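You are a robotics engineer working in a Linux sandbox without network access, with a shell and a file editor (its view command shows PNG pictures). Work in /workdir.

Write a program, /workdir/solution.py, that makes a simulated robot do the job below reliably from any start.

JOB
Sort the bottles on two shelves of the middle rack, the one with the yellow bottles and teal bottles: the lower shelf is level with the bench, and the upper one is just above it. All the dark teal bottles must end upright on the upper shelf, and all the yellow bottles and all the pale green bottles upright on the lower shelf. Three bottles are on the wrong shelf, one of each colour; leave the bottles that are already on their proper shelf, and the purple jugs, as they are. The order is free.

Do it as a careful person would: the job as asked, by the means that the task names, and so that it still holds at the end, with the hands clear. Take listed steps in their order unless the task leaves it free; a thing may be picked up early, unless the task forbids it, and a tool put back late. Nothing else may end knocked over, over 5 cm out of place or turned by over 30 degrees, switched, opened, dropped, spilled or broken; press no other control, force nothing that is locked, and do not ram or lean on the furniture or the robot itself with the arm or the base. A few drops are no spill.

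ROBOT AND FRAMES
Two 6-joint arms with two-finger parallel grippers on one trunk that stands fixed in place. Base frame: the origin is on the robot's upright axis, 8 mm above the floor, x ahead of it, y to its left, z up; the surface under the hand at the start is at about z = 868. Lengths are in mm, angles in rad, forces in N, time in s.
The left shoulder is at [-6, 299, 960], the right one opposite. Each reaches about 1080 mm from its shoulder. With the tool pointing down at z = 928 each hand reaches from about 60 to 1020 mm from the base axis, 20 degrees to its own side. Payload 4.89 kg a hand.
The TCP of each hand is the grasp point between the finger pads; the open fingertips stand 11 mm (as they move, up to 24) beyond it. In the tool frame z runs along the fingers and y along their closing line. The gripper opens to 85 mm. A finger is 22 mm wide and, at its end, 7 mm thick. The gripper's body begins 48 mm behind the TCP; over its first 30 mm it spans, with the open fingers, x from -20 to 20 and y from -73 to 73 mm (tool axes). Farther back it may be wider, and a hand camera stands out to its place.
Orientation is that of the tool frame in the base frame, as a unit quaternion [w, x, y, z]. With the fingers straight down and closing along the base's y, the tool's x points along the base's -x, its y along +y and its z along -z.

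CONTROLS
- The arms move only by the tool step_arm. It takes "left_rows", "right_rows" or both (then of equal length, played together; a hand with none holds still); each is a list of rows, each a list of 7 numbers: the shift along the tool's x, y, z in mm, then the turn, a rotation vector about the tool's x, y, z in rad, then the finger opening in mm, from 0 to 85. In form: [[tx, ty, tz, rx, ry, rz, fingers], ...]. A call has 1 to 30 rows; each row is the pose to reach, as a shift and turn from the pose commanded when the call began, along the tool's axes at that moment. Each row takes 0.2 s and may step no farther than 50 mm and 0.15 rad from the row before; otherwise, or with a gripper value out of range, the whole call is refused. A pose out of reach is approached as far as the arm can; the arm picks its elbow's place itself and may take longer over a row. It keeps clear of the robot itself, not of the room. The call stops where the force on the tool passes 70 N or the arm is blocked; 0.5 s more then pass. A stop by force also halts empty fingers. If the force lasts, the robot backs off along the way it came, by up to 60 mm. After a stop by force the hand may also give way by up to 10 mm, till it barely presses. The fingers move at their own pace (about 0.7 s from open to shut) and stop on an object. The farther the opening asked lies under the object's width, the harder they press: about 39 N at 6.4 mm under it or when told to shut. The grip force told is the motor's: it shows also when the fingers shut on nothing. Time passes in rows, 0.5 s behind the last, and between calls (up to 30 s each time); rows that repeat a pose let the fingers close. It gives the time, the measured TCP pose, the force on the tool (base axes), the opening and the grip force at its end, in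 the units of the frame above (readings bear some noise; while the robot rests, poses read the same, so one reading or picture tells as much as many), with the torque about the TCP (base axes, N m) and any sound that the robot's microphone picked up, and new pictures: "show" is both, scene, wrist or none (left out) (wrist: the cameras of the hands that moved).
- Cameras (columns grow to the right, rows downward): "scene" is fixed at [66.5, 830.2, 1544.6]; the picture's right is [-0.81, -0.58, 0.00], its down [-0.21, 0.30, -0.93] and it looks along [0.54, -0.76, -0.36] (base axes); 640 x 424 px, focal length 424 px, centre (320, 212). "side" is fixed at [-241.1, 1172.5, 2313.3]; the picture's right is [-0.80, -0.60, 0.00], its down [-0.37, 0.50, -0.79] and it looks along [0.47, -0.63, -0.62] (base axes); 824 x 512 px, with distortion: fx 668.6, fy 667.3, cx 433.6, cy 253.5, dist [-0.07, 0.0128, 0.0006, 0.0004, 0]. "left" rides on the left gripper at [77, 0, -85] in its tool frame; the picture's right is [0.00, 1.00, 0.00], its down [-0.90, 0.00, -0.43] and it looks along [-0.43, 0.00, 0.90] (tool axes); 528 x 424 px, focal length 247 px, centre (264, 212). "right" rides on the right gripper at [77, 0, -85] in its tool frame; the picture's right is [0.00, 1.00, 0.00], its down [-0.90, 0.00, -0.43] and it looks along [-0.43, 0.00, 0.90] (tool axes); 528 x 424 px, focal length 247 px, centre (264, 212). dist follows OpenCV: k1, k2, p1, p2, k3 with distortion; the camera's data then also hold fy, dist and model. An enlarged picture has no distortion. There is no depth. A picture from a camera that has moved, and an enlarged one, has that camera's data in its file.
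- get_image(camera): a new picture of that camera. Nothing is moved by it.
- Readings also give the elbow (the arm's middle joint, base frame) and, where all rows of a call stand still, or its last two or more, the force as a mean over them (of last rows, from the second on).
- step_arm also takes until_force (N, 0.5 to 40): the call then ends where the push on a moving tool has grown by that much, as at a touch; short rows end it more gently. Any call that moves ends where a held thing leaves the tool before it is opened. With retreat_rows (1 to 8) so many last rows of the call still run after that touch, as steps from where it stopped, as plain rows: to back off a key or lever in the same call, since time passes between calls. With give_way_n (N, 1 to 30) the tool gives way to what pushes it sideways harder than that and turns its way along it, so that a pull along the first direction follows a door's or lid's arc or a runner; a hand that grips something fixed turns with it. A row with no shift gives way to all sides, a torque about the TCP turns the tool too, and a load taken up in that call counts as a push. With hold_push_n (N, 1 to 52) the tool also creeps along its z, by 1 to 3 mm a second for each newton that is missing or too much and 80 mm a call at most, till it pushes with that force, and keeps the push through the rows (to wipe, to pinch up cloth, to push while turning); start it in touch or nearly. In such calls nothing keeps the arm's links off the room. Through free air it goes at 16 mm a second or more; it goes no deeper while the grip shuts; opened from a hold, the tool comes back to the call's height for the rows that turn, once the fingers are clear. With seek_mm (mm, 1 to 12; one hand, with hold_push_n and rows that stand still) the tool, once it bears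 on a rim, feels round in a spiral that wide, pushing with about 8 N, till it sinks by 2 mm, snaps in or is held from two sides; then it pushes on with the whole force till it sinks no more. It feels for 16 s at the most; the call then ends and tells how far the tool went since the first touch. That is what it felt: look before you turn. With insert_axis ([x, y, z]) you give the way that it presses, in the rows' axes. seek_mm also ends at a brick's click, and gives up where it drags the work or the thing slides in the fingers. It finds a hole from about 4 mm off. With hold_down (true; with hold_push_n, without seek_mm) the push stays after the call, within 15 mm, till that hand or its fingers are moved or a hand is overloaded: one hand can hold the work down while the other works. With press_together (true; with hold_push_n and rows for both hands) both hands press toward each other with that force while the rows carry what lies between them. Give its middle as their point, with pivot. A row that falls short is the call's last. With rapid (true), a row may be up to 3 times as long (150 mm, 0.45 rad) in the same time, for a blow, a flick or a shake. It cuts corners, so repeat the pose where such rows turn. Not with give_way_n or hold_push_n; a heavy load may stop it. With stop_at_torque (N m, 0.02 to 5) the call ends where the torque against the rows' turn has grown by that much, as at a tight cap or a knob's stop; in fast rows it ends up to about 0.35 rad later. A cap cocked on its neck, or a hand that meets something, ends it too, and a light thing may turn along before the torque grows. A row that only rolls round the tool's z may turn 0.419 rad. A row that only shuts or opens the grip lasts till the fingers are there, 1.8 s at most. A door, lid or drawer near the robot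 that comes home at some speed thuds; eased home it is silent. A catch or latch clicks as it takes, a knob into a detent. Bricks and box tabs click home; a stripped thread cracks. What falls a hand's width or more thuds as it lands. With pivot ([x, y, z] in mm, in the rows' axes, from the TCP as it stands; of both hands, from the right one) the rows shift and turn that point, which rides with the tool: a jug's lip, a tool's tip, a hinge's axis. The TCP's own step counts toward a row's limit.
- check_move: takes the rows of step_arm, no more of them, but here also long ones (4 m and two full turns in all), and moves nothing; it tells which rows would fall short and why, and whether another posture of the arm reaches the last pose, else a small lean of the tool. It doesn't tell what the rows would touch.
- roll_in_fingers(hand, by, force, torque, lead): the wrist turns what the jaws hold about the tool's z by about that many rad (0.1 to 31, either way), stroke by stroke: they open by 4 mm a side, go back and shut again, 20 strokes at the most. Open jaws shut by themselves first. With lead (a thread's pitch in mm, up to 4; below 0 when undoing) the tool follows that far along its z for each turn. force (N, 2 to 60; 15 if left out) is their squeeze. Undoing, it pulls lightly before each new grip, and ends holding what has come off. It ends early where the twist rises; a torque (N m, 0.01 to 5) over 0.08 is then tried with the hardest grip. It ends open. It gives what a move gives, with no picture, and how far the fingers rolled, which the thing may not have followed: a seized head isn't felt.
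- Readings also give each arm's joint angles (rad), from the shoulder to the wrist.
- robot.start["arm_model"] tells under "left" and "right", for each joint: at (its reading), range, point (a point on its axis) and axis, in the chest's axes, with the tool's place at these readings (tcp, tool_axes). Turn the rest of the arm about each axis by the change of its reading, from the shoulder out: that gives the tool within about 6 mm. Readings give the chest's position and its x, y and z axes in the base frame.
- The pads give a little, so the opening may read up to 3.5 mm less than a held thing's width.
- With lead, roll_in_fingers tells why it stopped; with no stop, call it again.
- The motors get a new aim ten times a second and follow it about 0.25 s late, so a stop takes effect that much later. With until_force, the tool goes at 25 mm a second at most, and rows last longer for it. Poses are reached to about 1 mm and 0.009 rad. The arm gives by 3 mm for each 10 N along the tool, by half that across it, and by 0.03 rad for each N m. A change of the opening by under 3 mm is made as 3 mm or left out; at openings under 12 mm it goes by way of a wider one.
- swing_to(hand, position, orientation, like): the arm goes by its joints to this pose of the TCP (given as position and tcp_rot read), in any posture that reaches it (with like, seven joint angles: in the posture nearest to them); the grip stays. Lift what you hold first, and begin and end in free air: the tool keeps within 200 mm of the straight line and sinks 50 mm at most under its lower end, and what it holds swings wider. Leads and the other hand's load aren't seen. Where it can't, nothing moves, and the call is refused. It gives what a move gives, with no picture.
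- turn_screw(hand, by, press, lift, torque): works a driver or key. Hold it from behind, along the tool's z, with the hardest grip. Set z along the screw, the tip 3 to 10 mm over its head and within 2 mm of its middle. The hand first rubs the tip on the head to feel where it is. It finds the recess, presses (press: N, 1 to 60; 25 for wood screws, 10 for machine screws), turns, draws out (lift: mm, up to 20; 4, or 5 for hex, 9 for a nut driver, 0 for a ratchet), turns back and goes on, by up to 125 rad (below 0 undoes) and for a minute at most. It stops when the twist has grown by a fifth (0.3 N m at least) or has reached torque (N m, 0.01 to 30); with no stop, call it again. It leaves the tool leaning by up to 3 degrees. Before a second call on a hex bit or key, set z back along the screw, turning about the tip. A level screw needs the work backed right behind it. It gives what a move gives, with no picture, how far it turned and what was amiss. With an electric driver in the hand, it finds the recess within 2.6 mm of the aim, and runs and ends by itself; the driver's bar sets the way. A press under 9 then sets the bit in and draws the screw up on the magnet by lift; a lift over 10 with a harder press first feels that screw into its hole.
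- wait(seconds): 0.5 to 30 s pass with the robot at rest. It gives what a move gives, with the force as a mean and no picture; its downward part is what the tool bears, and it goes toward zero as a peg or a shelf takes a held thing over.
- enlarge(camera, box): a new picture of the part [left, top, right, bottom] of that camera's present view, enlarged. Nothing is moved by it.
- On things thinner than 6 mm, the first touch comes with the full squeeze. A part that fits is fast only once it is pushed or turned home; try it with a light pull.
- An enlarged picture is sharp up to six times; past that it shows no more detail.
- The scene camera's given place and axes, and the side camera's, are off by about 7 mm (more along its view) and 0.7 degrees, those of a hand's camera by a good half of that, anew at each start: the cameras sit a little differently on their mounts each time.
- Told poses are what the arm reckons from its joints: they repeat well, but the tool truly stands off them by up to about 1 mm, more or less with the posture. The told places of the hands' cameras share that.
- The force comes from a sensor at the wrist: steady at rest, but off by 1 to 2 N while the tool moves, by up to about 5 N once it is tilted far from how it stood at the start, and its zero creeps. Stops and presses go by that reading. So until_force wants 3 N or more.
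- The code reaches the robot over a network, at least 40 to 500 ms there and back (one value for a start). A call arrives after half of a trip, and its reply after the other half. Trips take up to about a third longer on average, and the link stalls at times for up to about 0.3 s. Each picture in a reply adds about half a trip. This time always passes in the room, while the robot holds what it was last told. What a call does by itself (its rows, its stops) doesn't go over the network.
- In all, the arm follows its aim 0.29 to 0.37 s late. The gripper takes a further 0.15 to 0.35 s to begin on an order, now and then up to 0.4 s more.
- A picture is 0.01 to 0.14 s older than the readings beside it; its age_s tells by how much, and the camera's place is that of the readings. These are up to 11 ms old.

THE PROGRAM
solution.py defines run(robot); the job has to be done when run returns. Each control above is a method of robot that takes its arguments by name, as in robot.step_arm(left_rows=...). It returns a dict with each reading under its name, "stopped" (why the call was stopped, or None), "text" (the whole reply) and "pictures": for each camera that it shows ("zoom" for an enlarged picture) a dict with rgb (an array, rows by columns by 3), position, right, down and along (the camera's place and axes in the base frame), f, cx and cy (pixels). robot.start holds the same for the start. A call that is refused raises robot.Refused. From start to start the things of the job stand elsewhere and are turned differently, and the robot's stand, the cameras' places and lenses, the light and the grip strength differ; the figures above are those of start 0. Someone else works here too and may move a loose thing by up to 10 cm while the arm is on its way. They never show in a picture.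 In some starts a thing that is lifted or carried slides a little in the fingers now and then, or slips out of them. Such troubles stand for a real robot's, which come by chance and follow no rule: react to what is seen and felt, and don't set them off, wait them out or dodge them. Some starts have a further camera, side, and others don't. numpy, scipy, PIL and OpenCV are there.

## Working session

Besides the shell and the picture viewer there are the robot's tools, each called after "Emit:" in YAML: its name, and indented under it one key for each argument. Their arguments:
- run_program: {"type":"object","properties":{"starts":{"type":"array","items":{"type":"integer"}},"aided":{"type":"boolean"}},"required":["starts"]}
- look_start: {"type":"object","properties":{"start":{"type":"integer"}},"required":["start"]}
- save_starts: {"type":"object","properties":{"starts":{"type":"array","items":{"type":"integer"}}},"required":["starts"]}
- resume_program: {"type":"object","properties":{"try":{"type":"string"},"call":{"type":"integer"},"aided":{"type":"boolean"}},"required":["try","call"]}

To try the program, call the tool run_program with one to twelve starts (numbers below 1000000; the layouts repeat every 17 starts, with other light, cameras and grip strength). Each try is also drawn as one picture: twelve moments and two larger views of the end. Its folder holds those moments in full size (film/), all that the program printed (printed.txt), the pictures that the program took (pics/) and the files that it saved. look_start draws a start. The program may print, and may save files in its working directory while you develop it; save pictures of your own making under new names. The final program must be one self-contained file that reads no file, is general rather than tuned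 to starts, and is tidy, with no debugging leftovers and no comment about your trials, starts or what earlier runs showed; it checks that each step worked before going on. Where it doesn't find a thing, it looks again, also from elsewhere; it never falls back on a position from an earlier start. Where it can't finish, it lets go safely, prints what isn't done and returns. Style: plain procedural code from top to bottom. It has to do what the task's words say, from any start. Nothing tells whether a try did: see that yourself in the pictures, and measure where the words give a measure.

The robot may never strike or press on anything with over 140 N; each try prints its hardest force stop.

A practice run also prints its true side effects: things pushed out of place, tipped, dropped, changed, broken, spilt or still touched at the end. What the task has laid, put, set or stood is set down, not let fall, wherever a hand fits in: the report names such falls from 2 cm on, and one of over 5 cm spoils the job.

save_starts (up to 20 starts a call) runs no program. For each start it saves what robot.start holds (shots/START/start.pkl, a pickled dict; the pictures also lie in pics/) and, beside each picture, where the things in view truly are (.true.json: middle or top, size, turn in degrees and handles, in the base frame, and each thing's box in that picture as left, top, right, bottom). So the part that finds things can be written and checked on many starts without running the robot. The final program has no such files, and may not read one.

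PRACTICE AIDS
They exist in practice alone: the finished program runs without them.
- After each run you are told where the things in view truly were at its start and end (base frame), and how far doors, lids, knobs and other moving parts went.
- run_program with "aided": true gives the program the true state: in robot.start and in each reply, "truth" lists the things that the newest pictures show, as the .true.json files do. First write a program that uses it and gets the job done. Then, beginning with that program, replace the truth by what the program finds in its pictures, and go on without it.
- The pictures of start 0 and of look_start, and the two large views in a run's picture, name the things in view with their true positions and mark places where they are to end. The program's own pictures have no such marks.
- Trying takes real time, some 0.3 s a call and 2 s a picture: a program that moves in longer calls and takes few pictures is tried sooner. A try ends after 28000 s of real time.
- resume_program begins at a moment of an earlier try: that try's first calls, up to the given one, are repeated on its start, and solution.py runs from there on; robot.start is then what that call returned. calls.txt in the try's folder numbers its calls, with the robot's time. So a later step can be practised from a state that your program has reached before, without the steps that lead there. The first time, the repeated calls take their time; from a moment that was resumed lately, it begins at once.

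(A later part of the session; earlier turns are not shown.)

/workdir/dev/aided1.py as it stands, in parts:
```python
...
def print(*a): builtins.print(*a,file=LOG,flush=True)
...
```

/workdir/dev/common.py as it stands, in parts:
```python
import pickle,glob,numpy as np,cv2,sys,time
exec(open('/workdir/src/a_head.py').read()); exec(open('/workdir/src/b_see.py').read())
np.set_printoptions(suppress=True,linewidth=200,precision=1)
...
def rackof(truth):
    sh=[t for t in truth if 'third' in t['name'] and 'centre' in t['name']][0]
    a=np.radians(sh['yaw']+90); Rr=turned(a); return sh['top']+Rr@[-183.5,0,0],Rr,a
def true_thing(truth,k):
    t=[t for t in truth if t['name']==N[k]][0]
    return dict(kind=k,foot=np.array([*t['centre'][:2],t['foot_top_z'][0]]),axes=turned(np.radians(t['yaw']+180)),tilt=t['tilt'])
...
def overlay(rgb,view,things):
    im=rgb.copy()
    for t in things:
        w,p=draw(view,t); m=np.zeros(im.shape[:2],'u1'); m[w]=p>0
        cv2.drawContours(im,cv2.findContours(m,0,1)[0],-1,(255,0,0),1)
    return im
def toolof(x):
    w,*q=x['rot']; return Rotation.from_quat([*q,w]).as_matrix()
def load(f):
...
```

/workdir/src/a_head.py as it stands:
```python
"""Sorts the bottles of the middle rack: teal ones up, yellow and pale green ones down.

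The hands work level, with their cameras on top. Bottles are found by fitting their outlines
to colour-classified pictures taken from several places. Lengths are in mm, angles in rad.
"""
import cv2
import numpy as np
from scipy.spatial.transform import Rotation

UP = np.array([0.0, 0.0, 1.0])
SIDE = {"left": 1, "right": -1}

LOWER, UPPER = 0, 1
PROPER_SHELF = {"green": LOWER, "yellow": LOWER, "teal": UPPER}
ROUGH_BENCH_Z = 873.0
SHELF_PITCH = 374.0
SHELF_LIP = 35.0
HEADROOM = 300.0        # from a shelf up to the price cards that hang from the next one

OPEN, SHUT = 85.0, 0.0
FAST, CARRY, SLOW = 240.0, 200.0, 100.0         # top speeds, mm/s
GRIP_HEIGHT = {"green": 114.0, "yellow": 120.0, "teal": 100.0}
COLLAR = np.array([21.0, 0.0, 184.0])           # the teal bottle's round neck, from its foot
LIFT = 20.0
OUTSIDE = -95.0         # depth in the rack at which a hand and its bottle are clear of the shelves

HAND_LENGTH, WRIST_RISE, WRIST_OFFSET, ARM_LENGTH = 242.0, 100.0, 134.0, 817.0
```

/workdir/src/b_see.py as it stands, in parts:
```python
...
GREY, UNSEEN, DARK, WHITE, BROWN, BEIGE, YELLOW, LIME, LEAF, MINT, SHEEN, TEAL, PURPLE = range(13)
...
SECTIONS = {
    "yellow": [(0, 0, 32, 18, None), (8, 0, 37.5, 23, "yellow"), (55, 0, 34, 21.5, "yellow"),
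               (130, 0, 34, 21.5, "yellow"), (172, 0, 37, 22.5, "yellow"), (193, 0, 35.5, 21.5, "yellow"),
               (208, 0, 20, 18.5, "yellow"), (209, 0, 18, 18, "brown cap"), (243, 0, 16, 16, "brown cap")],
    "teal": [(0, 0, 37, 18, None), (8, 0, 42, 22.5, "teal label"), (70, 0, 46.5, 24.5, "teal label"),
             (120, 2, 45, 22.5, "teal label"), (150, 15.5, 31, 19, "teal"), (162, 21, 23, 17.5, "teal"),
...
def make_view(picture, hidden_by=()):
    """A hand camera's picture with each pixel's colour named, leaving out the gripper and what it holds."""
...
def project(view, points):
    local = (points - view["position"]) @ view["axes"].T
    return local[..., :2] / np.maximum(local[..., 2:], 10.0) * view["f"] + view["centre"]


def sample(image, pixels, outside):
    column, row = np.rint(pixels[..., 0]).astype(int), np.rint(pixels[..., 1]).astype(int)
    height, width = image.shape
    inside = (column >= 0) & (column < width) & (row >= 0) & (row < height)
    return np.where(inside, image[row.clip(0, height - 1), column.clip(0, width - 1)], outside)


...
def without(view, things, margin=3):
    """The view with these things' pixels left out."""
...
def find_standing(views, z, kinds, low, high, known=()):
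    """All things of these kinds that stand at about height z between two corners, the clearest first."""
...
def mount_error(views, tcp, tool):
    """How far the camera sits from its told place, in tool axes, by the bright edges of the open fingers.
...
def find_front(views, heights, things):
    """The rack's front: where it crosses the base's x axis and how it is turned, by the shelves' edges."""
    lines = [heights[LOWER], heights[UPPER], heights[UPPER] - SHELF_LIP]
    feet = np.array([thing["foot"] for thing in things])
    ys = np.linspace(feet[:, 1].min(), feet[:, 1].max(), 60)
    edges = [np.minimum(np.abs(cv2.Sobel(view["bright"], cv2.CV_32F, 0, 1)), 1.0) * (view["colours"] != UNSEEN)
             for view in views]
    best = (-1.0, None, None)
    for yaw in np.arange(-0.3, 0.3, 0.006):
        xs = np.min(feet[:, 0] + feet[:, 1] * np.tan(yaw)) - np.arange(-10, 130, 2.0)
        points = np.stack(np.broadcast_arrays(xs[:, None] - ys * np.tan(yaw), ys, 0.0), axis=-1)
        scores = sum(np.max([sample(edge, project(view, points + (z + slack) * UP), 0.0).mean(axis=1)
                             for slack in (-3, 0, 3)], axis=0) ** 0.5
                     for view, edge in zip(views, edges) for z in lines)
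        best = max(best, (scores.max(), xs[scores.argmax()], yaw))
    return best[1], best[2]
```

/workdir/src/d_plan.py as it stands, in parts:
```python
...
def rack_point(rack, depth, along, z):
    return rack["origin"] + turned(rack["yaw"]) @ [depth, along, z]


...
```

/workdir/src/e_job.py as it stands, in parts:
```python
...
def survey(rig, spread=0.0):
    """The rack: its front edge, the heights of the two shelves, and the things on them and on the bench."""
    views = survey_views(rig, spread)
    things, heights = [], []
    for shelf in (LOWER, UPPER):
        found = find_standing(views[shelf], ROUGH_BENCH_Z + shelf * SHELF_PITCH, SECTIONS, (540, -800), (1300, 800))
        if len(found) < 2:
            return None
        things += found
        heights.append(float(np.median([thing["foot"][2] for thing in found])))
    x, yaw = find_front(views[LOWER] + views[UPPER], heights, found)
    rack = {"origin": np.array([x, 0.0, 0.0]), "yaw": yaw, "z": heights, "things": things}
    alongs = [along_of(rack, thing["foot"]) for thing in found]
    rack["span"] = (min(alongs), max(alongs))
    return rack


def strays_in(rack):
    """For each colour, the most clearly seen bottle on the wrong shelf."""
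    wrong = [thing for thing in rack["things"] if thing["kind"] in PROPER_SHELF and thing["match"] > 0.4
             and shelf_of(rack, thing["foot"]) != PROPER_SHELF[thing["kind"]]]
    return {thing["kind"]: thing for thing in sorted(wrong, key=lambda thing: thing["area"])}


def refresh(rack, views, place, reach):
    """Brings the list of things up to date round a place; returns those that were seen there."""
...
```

Emit:
run_program:
  starts: [0,3,16,9]
  aided: true

```text
start 0: the program ran to its end; ended at 102 s after 53 calls; force stops 0; side effects: none; picture: runs/008_start0/film.png
truly, at the start (base frame, mm): bathroom cleaner bottle middle [769.0, -9.0, 1355.0], turned 180.0 degrees; centre rack third shelf top [894.0, -79.0, 868.0], turned -92.0 degrees; toilet cleaner bottle middle [793.0, 108.0, 962.0], turned -98.0 degrees; centre rack fourth shelf top [894.0, -79.0, 1242.0], turned -92.0 degrees; bleach bottle middle [772.0, -234.0, 1343.0], turned -144.0 degrees; price card middle [709.0, 143.0, 1575.0], turned -92.0 degrees; toilet cleaner cap middle [766.0, 185.0, 1436.0], turned -95.0 degrees; bathroom cleaner cap middle [769.0, -9.0, 1468.0], turned 180.0 degrees; toilet cleaner bottle middle [764.0, 165.0, 1336.0], turned -95.0 degrees; price card middle [693.0, -389.0, 1576.0], turned -92.0 degrees; bleach cap middle [772.0, -234.0, 1438.0], turned -144.0 degrees; lemon washing powder box middle [740.0, 29.0, 1706.0], turned -92.0 degrees
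truly, at the end (base frame, mm): bathroom cleaner bottle middle [769.0, -9.0, 1355.0], turned 180.0 degrees; centre rack third shelf top [894.0, -79.0, 868.0], turned -92.0 degrees; toilet cleaner bottle middle [793.0, 108.0, 962.0], turned -98.0 degrees; centre rack fourth shelf top [894.0, -79.0, 1242.0], turned -92.0 degrees; bleach bottle middle [826.0, -57.0, 969.0], turned -127.0 degrees; toilet cleaner cap middle [796.0, 129.0, 1062.0], turned -98.0 degrees; bleach cap middle [826.0, -57.0, 1064.0], turned -127.0 degrees; floor cleaner jug middle [777.0, -242.0, 990.0], turned -100.0 degrees; floor cleaner cap middle [778.0, -237.0, 1107.0], turned -100.0 degrees; bathroom cleaner bottle middle [772.0, 310.0, 981.0], turned -88.0 degrees; bathroom cleaner cap middle [772.0, 310.0, 1094.0], turned -88.0 degrees; sponge middle [614.0, -295.0, 885.0]; price card middle [713.0, 301.0, 1206.0], turned -92.0 degrees; toilet cleaner bottle middle [764.0, 165.0, 1336.0], turned -95.0 degrees; bathroom cleaner bottle middle [985.0, 111.0, 981.0], turned -94.0 degrees; bathroom cleaner cap middle [985.0, 111.0, 1094.0], turned -94.0 degrees
truly, parts that move: spray bottle trigger turns from 0 (shut) to 20 (open) degrees: -0 at the start, -0 to -0 on the way, -0 at the end
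Not done: the misplaced bottles of these colours are not sorted: yellow, teal

start 3: the program ran to its end; ended at 106 s after 55 calls; force stops 0; side effects: none; picture: runs/008_start3/film.png
truly, at the start (base frame, mm): bathroom cleaner bottle middle [799.0, -16.0, 1355.0], turned 37.0 degrees; centre rack third shelf top [904.0, -88.0, 868.0], turned -95.0 degrees; toilet cleaner bottle middle [816.0, 105.0, 961.0], turned -101.0 degrees; centre rack fourth shelf top [904.0, -88.0, 1242.0], turned -95.0 degrees; bleach bottle middle [806.0, -243.0, 1342.0], turned -138.0 degrees; price card middle [734.0, 146.0, 1574.0], turned -95.0 degrees; price card middle [683.0, -385.0, 1575.0], turned -95.0 degrees; toilet cleaner cap middle [793.0, 184.0, 1435.0], turned -98.0 degrees
truly, at the end (base frame, mm): bathroom cleaner bottle middle [799.0, -16.0, 1355.0], turned 37.0 degrees; centre rack third shelf top [904.0, -88.0, 868.0], turned -95.0 degrees; toilet cleaner bottle middle [816.0, 105.0, 961.0], turned -101.0 degrees; centre rack fourth shelf top [904.0, -88.0, 1242.0], turned -95.0 degrees; bleach bottle middle [789.0, -83.0, 968.0], turned -141.0 degrees; bleach cap middle [789.0, -83.0, 1063.0], turned -141.0 degrees; toilet cleaner cap middle [820.0, 125.0, 1061.0], turned -101.0 degrees; floor cleaner jug middle [777.0, -244.0, 989.0], turned -103.0 degrees; floor cleaner cap middle [778.0, -238.0, 1107.0], turned -103.0 degrees; sponge middle [611.0, -286.0, 884.0]; bathroom cleaner bottle middle [808.0, 308.0, 981.0], turned -91.0 degrees; bathroom cleaner cap middle [808.0, 308.0, 1093.0], turned -91.0 degrees; price card middle [749.0, 303.0, 1205.0], turned -95.0 degrees; toilet cleaner bottle middle [790.0, 163.0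, 1335.0], turned -98.0 degrees; bathroom cleaner bottle middle [1008.0, 96.0, 981.0], turned -97.0 degrees; bathroom cleaner cap middle [1008.0, 96.0, 1093.0], turned -97.0 degrees
truly, parts that move: spray bottle trigger turns from 0 (shut) to 20 (open) degrees: -0 at the start, -0 to -0 on the way, -0 at the end
Not done: the misplaced bottles of these colours are not sorted: yellow, teal

start 16: the program ran to its end; ended at 176 s after 113 calls; force stops 0; side effects: none; picture: runs/008_start16/film.png
truly, at the start (base frame, mm): bathroom cleaner bottle middle [912.0, -56.0, 1360.0], turned -124.0 degrees; centre rack third shelf top [1001.0, -180.0, 873.0], turned -93.0 degrees; toilet cleaner bottle middle [906.0, -14.0, 966.0], turned -92.0 degrees; centre rack fourth shelf top [1001.0, -180.0, 1247.0], turned -93.0 degrees; bleach bottle middle [948.0, -334.0, 1347.0], turned -57.0 degrees
truly, at the end (base frame, mm): bathroom cleaner bottle middle [901.0, 103.0, 986.0], turned -172.0 degrees; centre rack third shelf top [1001.0, -180.0, 873.0], turned -93.0 degrees; toilet cleaner bottle middle [906.0, -14.0, 966.0], turned -92.0 degrees; centre rack fourth shelf top [1001.0, -180.0, 1247.0], turned -93.0 degrees; bleach bottle middle [925.0, -186.0, 973.0], turned -60.0 degrees; bathroom cleaner bottle middle [889.0, 212.0, 986.0], turned -89.0 degrees; bathroom cleaner cap middle [889.0, 212.0, 1098.0], turned -89.0 degrees; bathroom cleaner cap middle [901.0, 103.0, 1098.0], turned -172.0 degrees; price card middle [830.0, 204.0, 1210.0], turned -93.0 degrees; toilet cleaner cap middle [907.0, 7.0, 1067.0], turned -92.0 degrees; toilet cleaner bottle middle [894.0, 196.0, 1340.0], turned -97.0 degrees; toilet cleaner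 bottle middle [877.0, 66.0, 1340.0], turned -96.0 degrees; measuring jug middle [769.0, 509.0, 945.0], turned -93.0 degrees; bleach cap middle [925.0, -186.0, 1069.0], turned -60.0 degrees; bathroom cleaner bottle middle [1118.0, 189.0, 986.0], turned -93.0 degrees; bathroom cleaner cap middle [1118.0, 189.0, 1098.0], turned -93.0 degrees
Not done: the misplaced bottles of these colours are not sorted: teal

start 9: the program ran to its end; ended at 95 s after 53 calls; force stops 0; side effects: none; picture: runs/008_start9/film.png
truly, at the start (base frame, mm): bathroom cleaner bottle middle [779.0, -42.0, 1360.0], turned -59.0 degrees; centre rack third shelf top [909.0, -93.0, 873.0], turned -92.0 degrees; toilet cleaner bottle middle [801.0, 118.0, 966.0], turned -168.0 degrees; centre rack fourth shelf top [909.0, -93.0, 1247.0], turned -92.0 degrees; bleach bottle middle [803.0, -252.0, 1347.0], turned -22.0 degrees; price card middle [732.0, 289.0, 1210.0], turned -92.0 degrees; toilet cleaner bottle middle [795.0, 282.0, 1340.0], turned -96.0 degrees; bathroom cleaner cap middle [791.0, 298.0, 1098.0], turned -88.0 degrees; toilet cleaner bottle middle [781.0, 152.0, 1340.0], turned -95.0 degrees; toilet cleaner cap middle [797.0, 303.0, 1441.0], turned -96.0 degrees; toilet cleaner cap middle [783.0, 173.0, 1441.0], turned -95.0 degrees; bathroom cleaner bottle middle [791.0, 298.0, 986.0], turned -88.0 degrees; toilet cleaner cap middle [821.0, 123.0, 1067.0], turned -168.0 degrees; price card middle [725.0, 131.0, 1579.0], turned -92.0 degrees; price card middle [704.0, -401.0, 1580.0], turned -92.0 degrees; bathroom cleaner cap middle [779.0, -42.0, 1472.0], turned -59.0 degrees
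truly, at the end (base frame, mm): bathroom cleaner bottle middle [779.0, -42.0, 1360.0], turned -59.0 degrees; centre rack third shelf top [909.0, -93.0, 873.0], turned -92.0 degrees; toilet cleaner bottle middle [801.0, 118.0, 966.0], turned -168.0 degrees; centre rack fourth shelf top [909.0, -93.0, 1247.0], turned -92.0 degrees; bleach bottle middle [869.0, -74.0, 973.0], turned -7.0 degrees; toilet cleaner cap middle [821.0, 123.0, 1067.0], turned -168.0 degrees; bleach cap middle [869.0, -74.0, 1069.0], turned -7.0 degrees; floor cleaner jug middle [790.0, -255.0, 994.0], turned -100.0 degrees; floor cleaner cap middle [791.0, -250.0, 1112.0], turned -100.0 degrees; bathroom cleaner bottle middle [791.0, 298.0, 986.0], turned -88.0 degrees; bathroom cleaner cap middle [791.0, 298.0, 1098.0], turned -88.0 degrees; bathroom cleaner bottle middle [1002.0, 96.0, 986.0], turned -94.0 degrees; price card middle [732.0, 289.0, 1210.0], turned -92.0 degrees; bathroom cleaner cap middle [1002.0, 96.0, 1098.0], turned -94.0 degrees; toilet cleaner bottle middle [781.0, 152.0, 1340.0], turned -95.0 degrees; bleach cap middle [970.0, -233.0, 1069.0], turned 13.0 degrees
truly, parts that move: spray bottle trigger turns from 0 (shut) to 20 (open) degrees: -0 at the start, -0 to -0 on the way, -0 at the end
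Not done: the misplaced bottles of these colours are not sorted: yellow, teal
```

```bash
cd /workdir && for s in 0 9 16; do echo == $s; grep -v shift_seen runs/008_start$s/log.txt | cut -c1-210; done
```

```text
== 0
32 mount_error 2,-2,-4   
49 mount_error 1,-2,-2   
49 survey {origin:755,0,0 yaw:-0.02 z:[871.24 1244.23] span:[-430.83 344.85]}   cpu 6
49 next_move {worth:-18.73 thing:green(777,-235,1244 yaw 0 up 1.0 m 0.71) hand:right pitch:0.00 yaw:-0.12 opening:85.00 must_turn:False spot:824,-57,871 spot_yaw:0.08}   
63 look_closely green(773,-234,1244 yaw 0 up 1.0 m 0.82)   TRUE 772,-234,1242 yaw 36 tilt 0 
63 next_move {worth:-19.99 thing:green(773,-234,1244 yaw 0 up 1.0 m 0.82) hand:right pitch:0.00 yaw:-0.17 opening:85.00 must_turn:False spot:824,-57,871 spot_yaw:0.08}   TRUE 772,-234,1242 yaw 36 tilt 0 
72 take hold(slid 0,0,0 bias -3,-0,6)  w 59.6 gf 38 Fz 1.0   TRUE 773,-234,1242 yaw 36 tilt 0 
74 check_hold -  w 59.6 gf 37 Fz -4.8 hold(slid 0,0,-2 bias -3,-0,6)green(772,-234,1263 yaw 0 up 1.0 m 0.00)  TRUE 774,-234,1261 yaw 36 tilt 0 
78 check_hold -  w 59.6 gf 38 Fz -4.6 hold(slid 1,0,-1 bias -3,-0,6)green(655,-214,1284 yaw 0 up 1.0 m 0.00)  TRUE 655,-213,1282 yaw 36 tilt 0 
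82 check_spot True   TRUE 641,-267,915 yaw 53 tilt 0 
85 check_hold -  w 59.1 gf 37 Fz -5.0 hold(slid 2,0,-2 bias -3,-0,6)green(656,-70,913 yaw 14 up 1.0 m 0.00)  TRUE 658,-70,910 yaw 53 tilt 0 
89 check_hold -  w 59.1 gf 36 Fz -4.7 hold(slid 2,0,-4 bias -3,-0,6)green(823,-58,888 yaw 13 up 1.0 m 0.00)  TRUE 826,-57,886 yaw 53 tilt 0 
92 lower True   
96 set_down green(824,-58,871 yaw 14 up 1.0 m 0.00)   TRUE 826,-57,868 yaw 53 tilt 0 
101 look_closely green(825,-57,872 yaw 0 up 1.0 m 0.81)   TRUE 826,-57,868 yaw 53 tilt 0 
101 next_move -   
== 9
30 mount_error 1,0,-2   
45 mount_error 2,2,-2   
45 survey {origin:771,0,0 yaw:-0.02 z:[874.33 1247.52] span:[-446.99 326.79]}   cpu 7
45 next_move {worth:-19.74 thing:green(804,-255,1250 yaw 0 up 1.0 m 0.69) hand:right pitch:0.00 yaw:-0.17 opening:85.00 must_turn:False spot:864,-74,874 spot_yaw:0.08}   
59 look_closely green(801,-253,1248 yaw 0 up 1.0 m 0.77)   TRUE 803,-252,1247 yaw 158 tilt 0 
59 next_move {worth:-21.23 thing:green(801,-253,1248 yaw 0 up 1.0 m 0.77) hand:right pitch:0.00 yaw:-0.22 opening:85.00 must_turn:False spot:864,-74,874 spot_yaw:0.08}   TRUE 803,-252,1247 yaw 158 tilt 0 
67 take hold(slid 0,0,0 bias -3,-0,5)  w 60.9 gf 29 Fz 1.7   TRUE 803,-253,1247 yaw 157 tilt 0 
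69 check_hold -  w 60.5 gf 29 Fz -3.4 hold(slid 0,0,0 bias -3,-0,5)green(802,-253,1267 yaw 0 up 1.0 m 0.00)  TRUE 804,-253,1266 yaw 157 tilt 0 
72 check_hold -  w 60.5 gf 29 Fz -3.8 hold(slid 0,0,-1 bias -3,-0,5)green(670,-223,1289 yaw 0 up 1.0 m 0.00)  TRUE 673,-224,1287 yaw 158 tilt 0 
77 check_spot True   TRUE 658,-284,916 yaw 174 tilt 0 
80 check_hold -  w 59.6 gf 26 Fz -4.1 hold(slid 2,0,-8 bias -3,-0,5)green(667,-89,918 yaw 17 up 1.0 m 0.00)  TRUE 671,-88,916 yaw 173 tilt 1 
84 check_hold -  w 59.6 gf 26 Fz -4.1 hold(slid 2,0,-4 bias -3,-0,5)green(869,-74,889 yaw 17 up 1.0 m 0.00)  TRUE 868,-74,888 yaw 173 tilt 1 
86 lower True   
90 set_down green(869,-74,874 yaw 17 up 1.0 m 0.00)   TRUE 869,-74,873 yaw 173 tilt 0 
95 look_closely green(870,-75,873 yaw 0 up 1.0 m 0.78)   TRUE 869,-74,873 yaw 173 tilt 0 
95 next_move -   
== 16
28 mount_error -0,-1,-1   
43 mount_error 1,5,-7   
43 survey {origin:824,0,0 yaw:-0.05 z:[874.66 1248.75] span:[-524.76 243.04]}   cpu 6
43 next_move {worth:-53.03 thing:green(952,-334,1249 yaw 0 up 1.0 m 0.75) hand:right pitch:-0.12 yaw:0.05 opening:85.00 must_turn:False spot:909,-185,875 spot_yaw:-0.05}   
56 look_closely green(949,-334,1249 yaw 0 up 1.0 m 0.77)   TRUE 948,-334,1247 yaw 123 tilt 0 
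56 next_move {worth:-51.57 thing:green(949,-334,1249 yaw 0 up 1.0 m 0.77) hand:right pitch:-0.12 yaw:-0.00 opening:85.00 must_turn:False spot:909,-185,875 spot_yaw:-0.05}   TRUE 948,-334,1247 yaw 123 tilt 0 
65 take hold(slid 0,0,0 bias -3,-2,28)  w 58.4 gf 40 Fz 10.4   TRUE 948,-334,1247 yaw 123 tilt 0 
66 check_hold -  w 58.4 gf 40 Fz 4.7 hold(slid -0,0,0 bias -3,-2,28)green(950,-335,1269 yaw 0 up 1.0 m 0.00)  TRUE 949,-334,1267 yaw 123 tilt 0 
71 check_hold -  w 58.4 gf 41 Fz 4.5 hold(slid 0,0,-7 bias -3,-2,28)green(702,-334,1290 yaw 0 up 1.0 m 0.00)  TRUE 709,-333,1288 yaw 123 tilt 1 
75 check_spot True   TRUE 694,-387,917 yaw 126 tilt 0 
78 check_hold -  w 58.4 gf 40 Fz 4.8 hold(slid 1,0,-18 bias -3,-2,28)green(708,-174,913 yaw -2 up 1.0 m 0.00)  TRUE 724,-173,912 yaw 120 tilt 1 
82 check_hold -  w 58.4 gf 40 Fz 4.9 hold(slid 0,0,-7 bias -3,-2,28)green(919,-186,890 yaw -3 up 1.0 m 0.00)  TRUE 925,-185,888 yaw 120 tilt 0 
85 lower True   
88 set_down green(920,-186,875 yaw -3 up 1.0 m 0.00)   TRUE 925,-186,873 yaw 120 tilt 0 
93 look_closely green(926,-185,875 yaw 0 up 1.0 m 0.83)   TRUE 925,-186,873 yaw 120 tilt 0 
93 next_move {worth:-86.82 thing:yellow(913,-54,1250 yaw -119 up 1.0 m 0.96) hand:right pitch:-0.30 yaw:0.65 opening:78.96 must_turn:False spot:885,-168,1249 spot_yaw:-0.05}   
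99 look_closely yellow(914,-56,1249 yaw -115 up 1.0 m 0.98)   TRUE 912,-56,1247 yaw 56 tilt 0 
99 next_move {worth:-91.33 thing:yellow(914,-56,1249 yaw -115 up 1.0 m 0.98) hand:right pitch:-0.30 yaw:0.65 opening:81.40 must_turn:False spot:885,-168,1249 spot_yaw:-0.05}   TRUE 912,-56,1247 yaw 56 tilt 0 
112 take hold(slid 0,0,0 bias 8,4,3)  w 46.9 gf 41 Fz 9.2   TRUE 913,-54,1247 yaw 51 tilt 0 
113 check_hold -  w 46.9 gf 41 Fz 3.3 hold(slid 1,0,2 bias 8,4,3)yellow(915,-55,1270 yaw -143 up 1.0 m 0.00)  TRUE 914,-54,1267 yaw 51 tilt 0 
118 check_hold -  w 46.9 gf 41 Fz 3.8 hold(slid 2,0,3 bias 8,4,3)yellow(719,-203,1291 yaw -143 up 1.0 m 0.00)  TRUE 717,-204,1286 yaw 51 tilt 0 
121 check_spot True   TRUE 694,-372,1290 yaw 17 tilt 0 
124 check_hold -  w 46.9 gf 41 Fz 5.9 hold(slid 1,0,1 bias 8,4,3)yellow(718,-159,1288 yaw 176 up 1.0 m 0.00)  TRUE 717,-158,1284 yaw 11 tilt 0 
127 check_hold -  w 46.9 gf 41 Fz 5.6 hold(slid 2,0,4 bias 8,4,3)yellow(885,-169,1266 yaw 176 up 1.0 m 0.00)  TRUE 883,-168,1260 yaw 11 tilt 1 
129 lower True   
133 set_down yellow(886,-168,1249 yaw 176 up 1.0 m 0.00)   TRUE 883,-167,1247 yaw 11 tilt 0 
139 look_closely yellow(883,-166,1250 yaw 11 up 1.0 m 0.99)   TRUE 883,-167,1247 yaw 11 tilt 0 
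139 next_move {worth:-78.01 thing:yellow(883,-166,1250 yaw 11 up 1.0 m 0.99) hand:right pitch:0.00 yaw:0.20 opening:69.00 must_turn:False spot:899,101,875 spot_yaw:0.15}   
139 next_move {worth:-78.01 thing:yellow(883,-166,1250 yaw 11 up 1.0 m 0.99) hand:right pitch:0.00 yaw:0.20 opening:69.00 must_turn:False spot:899,101,875 spot_yaw:0.15}   TRUE 883,-167,1247 yaw 11 tilt 0 
150 take hold(slid 0,0,0 bias 0,0,1)  w 41.9 gf 40 Fz 9.7   TRUE 883,-167,1247 yaw 11 tilt 0 
152 check_hold -  w 41.9 gf 41 Fz 4.1 hold(slid 0,0,1 bias 0,0,1)yellow(884,-167,1269 yaw 11 up 1.0 m 0.00)  TRUE 883,-166,1266 yaw 12 tilt 0 
155 check_hold -  w 41.9 gf 41 Fz 3.7 hold(slid 1,0,1 bias 0,0,1)yellow(717,-200,1291 yaw 11 up 1.0 m 0.00)  TRUE 716,-200,1288 yaw 11 tilt 0 
159 check_spot True   TRUE 708,-102,916 yaw 3 tilt 0 
162 check_hold -  w 41.9 gf 41 Fz 4.0 hold(slid 0,0,-2 bias 0,0,1)yellow(731,76,913 yaw 8 up 1.0 m 0.00)  TRUE 731,77,910 yaw 8 tilt 0 
165 check_hold -  w 41.9 gf 41 Fz 3.9 hold(slid 0,0,-1 bias 0,0,1)yellow(901,102,890 yaw 8 up 1.0 m 0.00)  TRUE 901,103,887 yaw 8 tilt 0 
167 lower True   
171 set_down yellow(902,102,875 yaw 8 up 1.0 m 0.00)   TRUE 901,103,873 yaw 8 tilt 0 
176 look_closely yellow(899,101,877 yaw -171 up 1.0 m 0.99)   TRUE 901,103,873 yaw 8 tilt 0 
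176 next_move -   
```

```bash
cd /workdir && cat dev/t_front.py && cat > dev/t_sv2.py <<'EOF'
exec(open('/workdir/dev/common.py').read())
for f in ('c_arm','d_plan','e_job'): exec(open(f'/workdir/src/{f}.py').read())
def load2(d):
    sh=pickle.load(open(d+'/shots.pkl','rb'))
    for h,xs in (('left',sh[:4]),('right',sh[4:8])):
        e=mount_error([make_view(x['pic']) for x in xs],np.array(xs[-1]['tcp']),toolof(xs[-1]))
        for x in sh:
            if x['hand']==h: x['pic']=dict(x['pic'],position=x['pic']['position']+toolof(x)@e)
    return sh
if __name__=='__main__':
  for d in sys.argv[1:]:
    sh=load2(d)
    V=[make_view(x['pic']) for x in sh]
    survey_views=lambda rig,spread: {UPPER:[V[0],V[1],V[4],V[5]],LOWER:[V[2],V[3],V[6],V[7]]}
    rack=survey(None)
    o,Rr,a=rackof(sh[2]['truth'])
    print(d,rack['origin'][0],o[0]+o[1]*np.tan(a),rack['yaw'],a)
    for t in rack['things']: print('  ',t['kind'],Rr.T@(t['foot']-o),'%.2f %.0f'%(t['match'],t['area']))
    ims=[overlay(x['pic']['rgb'],v,rack['things']) for x,v in zip(sh[:8],V)]
    for im,v in zip(ims,V):
        for z in (rack['z'][0],rack['z'][1],rack['z'][1]-35):
            p=project(v,np.array([rack_point(rack,0,s,z) for s in (-400,400)])); cv2.line(im,*map(tuple,p.astype(int).tolist()),(255,255,0),1)
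    cv2.imwrite('/workdir/pics/sv2.png',np.vstack([np.hstack([ims[0],ims[1],ims[5]]),np.hstack([ims[3],ims[2],ims[7]])])[...,::-1])
EOF
python3 dev/t_sv2.py runs/008_start0
```

```text
exec(open('/workdir/dev/common.py').read())
for f in sorted(sum([glob.glob(a+'/shots.pkl') for a in sys.argv[1:]],[])):
    sh=[x for x in load(f) if x['tag']=='survey']; O,Rr,a=rackof(sh[0]['truth']); Vs=[];Ts=[];hs=[]
    for lv in (0,1):
        V=[make_view(x['pic']) for x in sh if (x['tcp'][2]>1300)==lv]
        T=find_standing(V,873+374*lv,SECTIONS,(600,-720),(1250,650)); Vs+=V; Ts+=T; hs.append(np.median([t['foot'][2] for t in T]))
    t=time.time(); x,yaw=find_front(Vs,hs,Ts)
    print(f,len(Ts),np.array([hs[0]-O[2],hs[1]-374-O[2],x-(O[0]+O[1]*np.tan(a)),np.degrees(yaw-a),time.time()-t]))
runs/008_start0 755.007725804789 713.1468894110143 -0.023999999999999744 -0.03490658503988659
   jug [  76.6 -167.1    3.2] 0.73 20257
   yellow [ 48.2 388.4   3.2] 0.97 13895
   teal [ 75.9 183.7   0.5] 0.64 9918
   yellow [278.7 382.4   3. ] 0.86 11253
   yellow [267.2 197.    3.3] 0.82 9984
   green [ 103.6 -378.3    4.5] 0.75 7515
   green [ 265.4 -140.4    4.4] 0.49 5003
   green [ 282.8 -362.8    2.5] 0.61 4084
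   yellow [ 56.9  68.1 377.7] 0.90 12840
   teal [ 48.  239.8 374.7] 0.68 10803
   jug [  56.8 -349.1  374.6] 0.74 14010
   teal [ 52.2 372.5 375.9] 0.73 8852
   green [  71.5 -160.5  376.5] 0.71 9159
   jug [ 277.9 -142.9  377.3] 0.50 12081
   jug [ 264.8 -350.5  378.3] 0.38 6813
   teal [259.6 421.3 374.1] 0.52 3744
```

View /workdir/pics/sv2.png

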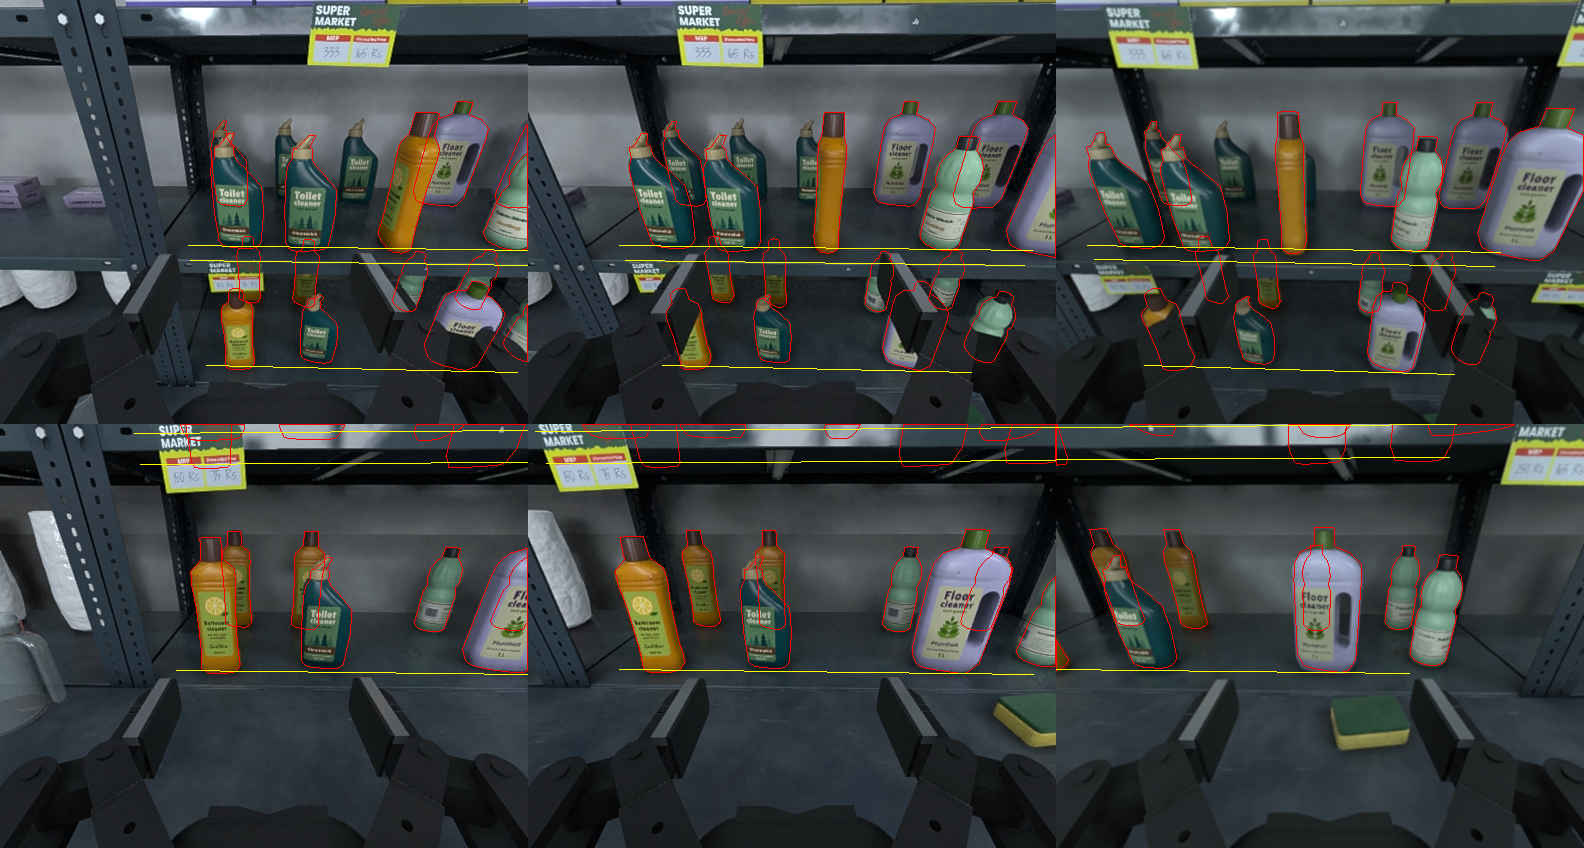

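```bash
cd /workdir && cat > dev/t_front2.py <<'EOF'
exec(open('/workdir/dev/t_sv2.py').read().split("if __name__")[0])
import os
def data(d):
    c='/tmp/front_'+os.path.basename(d)+'.pkl'
    if os.path.exists(c): return pickle.load(open(c,'rb'))
    sh=[x for x in load(d+'/shots.pkl') if x['tag']=='survey'] if int(os.path.basename(d)[:3])<7 else load2(d)[:8]
    O,Rr,a=rackof(sh[2]['truth']); Vs=[];Ts=[];hs=[]
    for lv in (0,1):
        V=[make_view(x['pic']) for x in sh if (x['tcp'][2]>1300)==lv]
        T=find_standing(V,873+374*lv,SECTIONS,(540,-800),(1300,800)); Vs+=V; Ts+=T; hs.append(np.median([t['foot'][2] for t in T]))
    r=Vs,hs,Ts,O,a; pickle.dump(r,open(c,'wb')); return r
def ff(views, heights, things, mode):
    lines = [heights[LOWER], heights[UPPER], heights[UPPER] - SHELF_LIP]
    feet = np.array([thing["foot"] for thing in things if thing['foot'][2]>1100])
    ys = np.linspace(feet[:, 1].min(), feet[:, 1].max(), 60)
    seen=[without(v,things,7)['colours']!=UNSEEN for v in views]
    edges = [np.clip(cv2.Sobel(view["bright"], cv2.CV_32F, 0, 1),-1,1)*s for view,s in zip(views,seen)]
    if mode=='abs': edges=[np.abs(e) for e in edges]
    R=[]
    for yaw in np.arange(-0.3, 0.3, 0.006):
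        xs = np.min(feet[:, 0] + feet[:, 1] * np.tan(yaw)) - np.arange(-10, 130, 2.0)
        points = np.stack(np.broadcast_arrays(xs[:, None] - ys * np.tan(yaw), ys, 0.0), axis=-1)
        scores = sum(np.max([np.abs(sample(edge, project(view, points + (z + slack) * UP), 0.0).mean(axis=1))
                             for slack in (-3, 0, 3)], axis=0) ** 0.5
                     for view, edge in zip(views, edges) for z in lines)
        R+=[(s,x,yaw) for s,x in zip(scores,xs)]
    R=np.array(R); b=R[R[:,0].argmax()]; o=R[np.abs(R[:,1]-b[1])>25]; o=o[o[:,0].argmax()]
    return b[1],b[2],o[0]/b[0],o[1]-b[1]
for d in sorted(sum([glob.glob(a) for a in sys.argv[1:]],[])):
    Vs,hs,Ts,O,a=data(d); out=[]
    for mode in ('abs','signed'):
        x,yaw,r,dx=ff(Vs,hs,Ts,mode); out+=[x-(O[0]+O[1]*np.tan(a)),np.degrees(yaw-a),100*r,dx]
    print(d,len(Ts),np.array([hs[0]-O[2],hs[1]-374-O[2]]),np.array(out[:4]),np.array(out[4:]))
EOF
python3 dev/t_front2.py runs/00[568]*
```

```text
runs/005_start0 16 [2.3 2.7] [-5.2  0.6 82.2 50. ] [-5.2  0.6 82.4 52. ]
runs/005_start1 15 [2.1 0.5] [ -6.5   0.7  72.5 -25.3] [-10.5   0.7  62.4  36.9]
runs/006_start10 15 [-2.2  0. ] [-6.4  0.4 91.5 52. ] [-6.4  0.4 82.7 52. ]
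runs/006_start12 16 [-0.3 -2. ] [-8.5  0.8 70.9 25.6] [ -6.4   0.5  59.  -27.7]
runs/006_start14 15 [-0.7 -1.4] [ -3.   -0.2  77.6 -26.4] [-3.  -0.2 73.6 56. ]
runs/006_start16 16 [1.9 1. ] [ -3.   -0.1  76.9 -25.6] [-3.  -0.1 84.2 46.4]
runs/006_start2 16 [-0.1 -1.5] [-7.7  0.2 72.6 50. ] [-7.7  0.2 61.9 54. ]
runs/006_start3 16 [-1.  -1.5] [-2.6 -0.5 78.9 44. ] [-2.6 -0.5 80.9 45. ]
runs/006_start4 17 [0.4 1. ] [-6.5  0.3 80.7 46. ] [-9.4  0.6 69.3 56. ]
runs/006_start5 16 [5.8 3.2] [-8.1  0.1 72.5 52. ] [-8.1  0.1 65.5 52. ]
runs/006_start6 18 [ 0.8 -1.1] [-7.  -0.2 74.7 33.6] [-7.  -0.2 66.3 36.8]
runs/006_start7 16 [4.4 3.5] [-6.7 -0.3 79.3 44. ] [-2.7 -0.3 75.6 40. ]
runs/006_start8 15 [2.3 2. ] [ -3.1   0.2  65.3 -25.4] [-3.1  0.2 59.9 60.4]
runs/006_start9 17 [0.5 0.5] [-2.1 -0.4 76.5 25.5] [-5.  -0.8 72.5 58. ]
runs/008_start0 16 [3.2 2.2] [-3.1  0.3 82.7 45. ] [-3.1  0.3 70.  46. ]
runs/008_start16 16 [1.7 1.8] [ -3.1  -0.1  72.6 -25.7] [ -3.1  -0.1  69.4 -26.2]
runs/008_start3 16 [ 0.3 -1.6] [-3.5 -0.8 79.  47. ] [-2.6 -0.5 73.6 46. ]
runs/008_start9 16 [0.8 0.5] [-2.2 -0.8 82.3 48. ] [-4.2 -0.8 70.8 50. ]
```

```bash
cd /workdir && python3 - <<'EOF'
s=open('src/b_see.py').read()
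s=s.replace('''    edges = [np.minimum(np.abs(cv2.Sobel(view["bright"], cv2.CV_32F, 0, 1)), 1.0) * (view["colours"] != UNSEEN)
             for view in views]
''','''    edges = [cv2.Sobel(view["bright"], cv2.CV_32F, 0, 1).clip(-1, 1) * (without(view, things, 7)["colours"] != UNSEEN)
             for view in views]
''').replace('''np.min(feet[:, 0] + feet[:, 1] * np.tan(yaw)) - np.arange(-10, 130, 2.0)''','''np.quantile(feet[:, 0] + feet[:, 1] * np.tan(yaw), 0.2) - np.arange(24, 110, 2.0)''')
s=s.replace('''np.max([sample(edge, project(view, points + (z + slack) * UP), 0.0).mean(axis=1)
''','''np.max([np.abs(sample(edge, project(view, points + (z + slack) * UP), 0.0).mean(axis=1))
''')
open('src/b_see.py','w').write(s)
s=open('src/e_job.py').read()
s=s.replace("find_front(views[LOWER] + views[UPPER], heights, found)","find_front(views[LOWER] + views[UPPER], heights, things)")
open('src/e_job.py','w').write(s)
EOF
cat > dev/t_rf.py <<'EOF'
exec(open('/workdir/dev/t_sv2.py').read().split("if __name__")[0])
d=sys.argv[1]
sh=load2(d); V=[make_view(x['pic']) for x in sh]
survey_views=lambda rig,spread: {UPPER:[V[0],V[1],V[4],V[5]],LOWER:[V[2],V[3],V[6],V[7]]}
rack=survey(None); o,Rr,a=rackof(sh[2]['truth'])
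print(rack['origin'],[ (i,int(x['t'])) for i,x in enumerate(sh)])
st=pickle.load(open('/workdir/shots/%s/start.pkl'%d.split('start')[1],'rb')); rig=dict(now=st,model=st['arm_model'])
def show(T):
    for t in T: print('  ',t['kind'],Rr.T@(t['foot']-o),'%.2f %.0f'%(t['match'],t['area']))
g=true_thing(sh[-1]['truth'],'green')
S=strays_in(rack)
seen=refresh(rack,V[-2:],g['foot'],210); show(seen)
print([any(s is t for t in rack['things']) for s in S.values()],S.keys())
EOF
python3 dev/t_rf.py runs/008_start0
```

```text
[709.9   0.    0. ] [(0, 23), (1, 25), (2, 29), (3, 32), (4, 39), (5, 42), (6, 46), (7, 49), (8, 60), (9, 63), (10, 66), (11, 69), (12, 72), (13, 74), (14, 77), (15, 82), (16, 85), (17, 89), (18, 98), (19, 101)]
   jug [  73.6 -168.6    1.4] 0.72 19732
   teal [ 75.6 182.8   0.5] 0.78 9843
   yellow [267.7 195.6  -0.2] 0.79 10773
   green [116.1  19.3   2.2] 0.83 10740
   green [ 290.9 -161.2   -3.9] 0.43 3018
   yellow [ 17.8 313.7   5.1] 0.56 4428
[True, False, True] dict_keys(['green', 'teal', 'yellow'])
```

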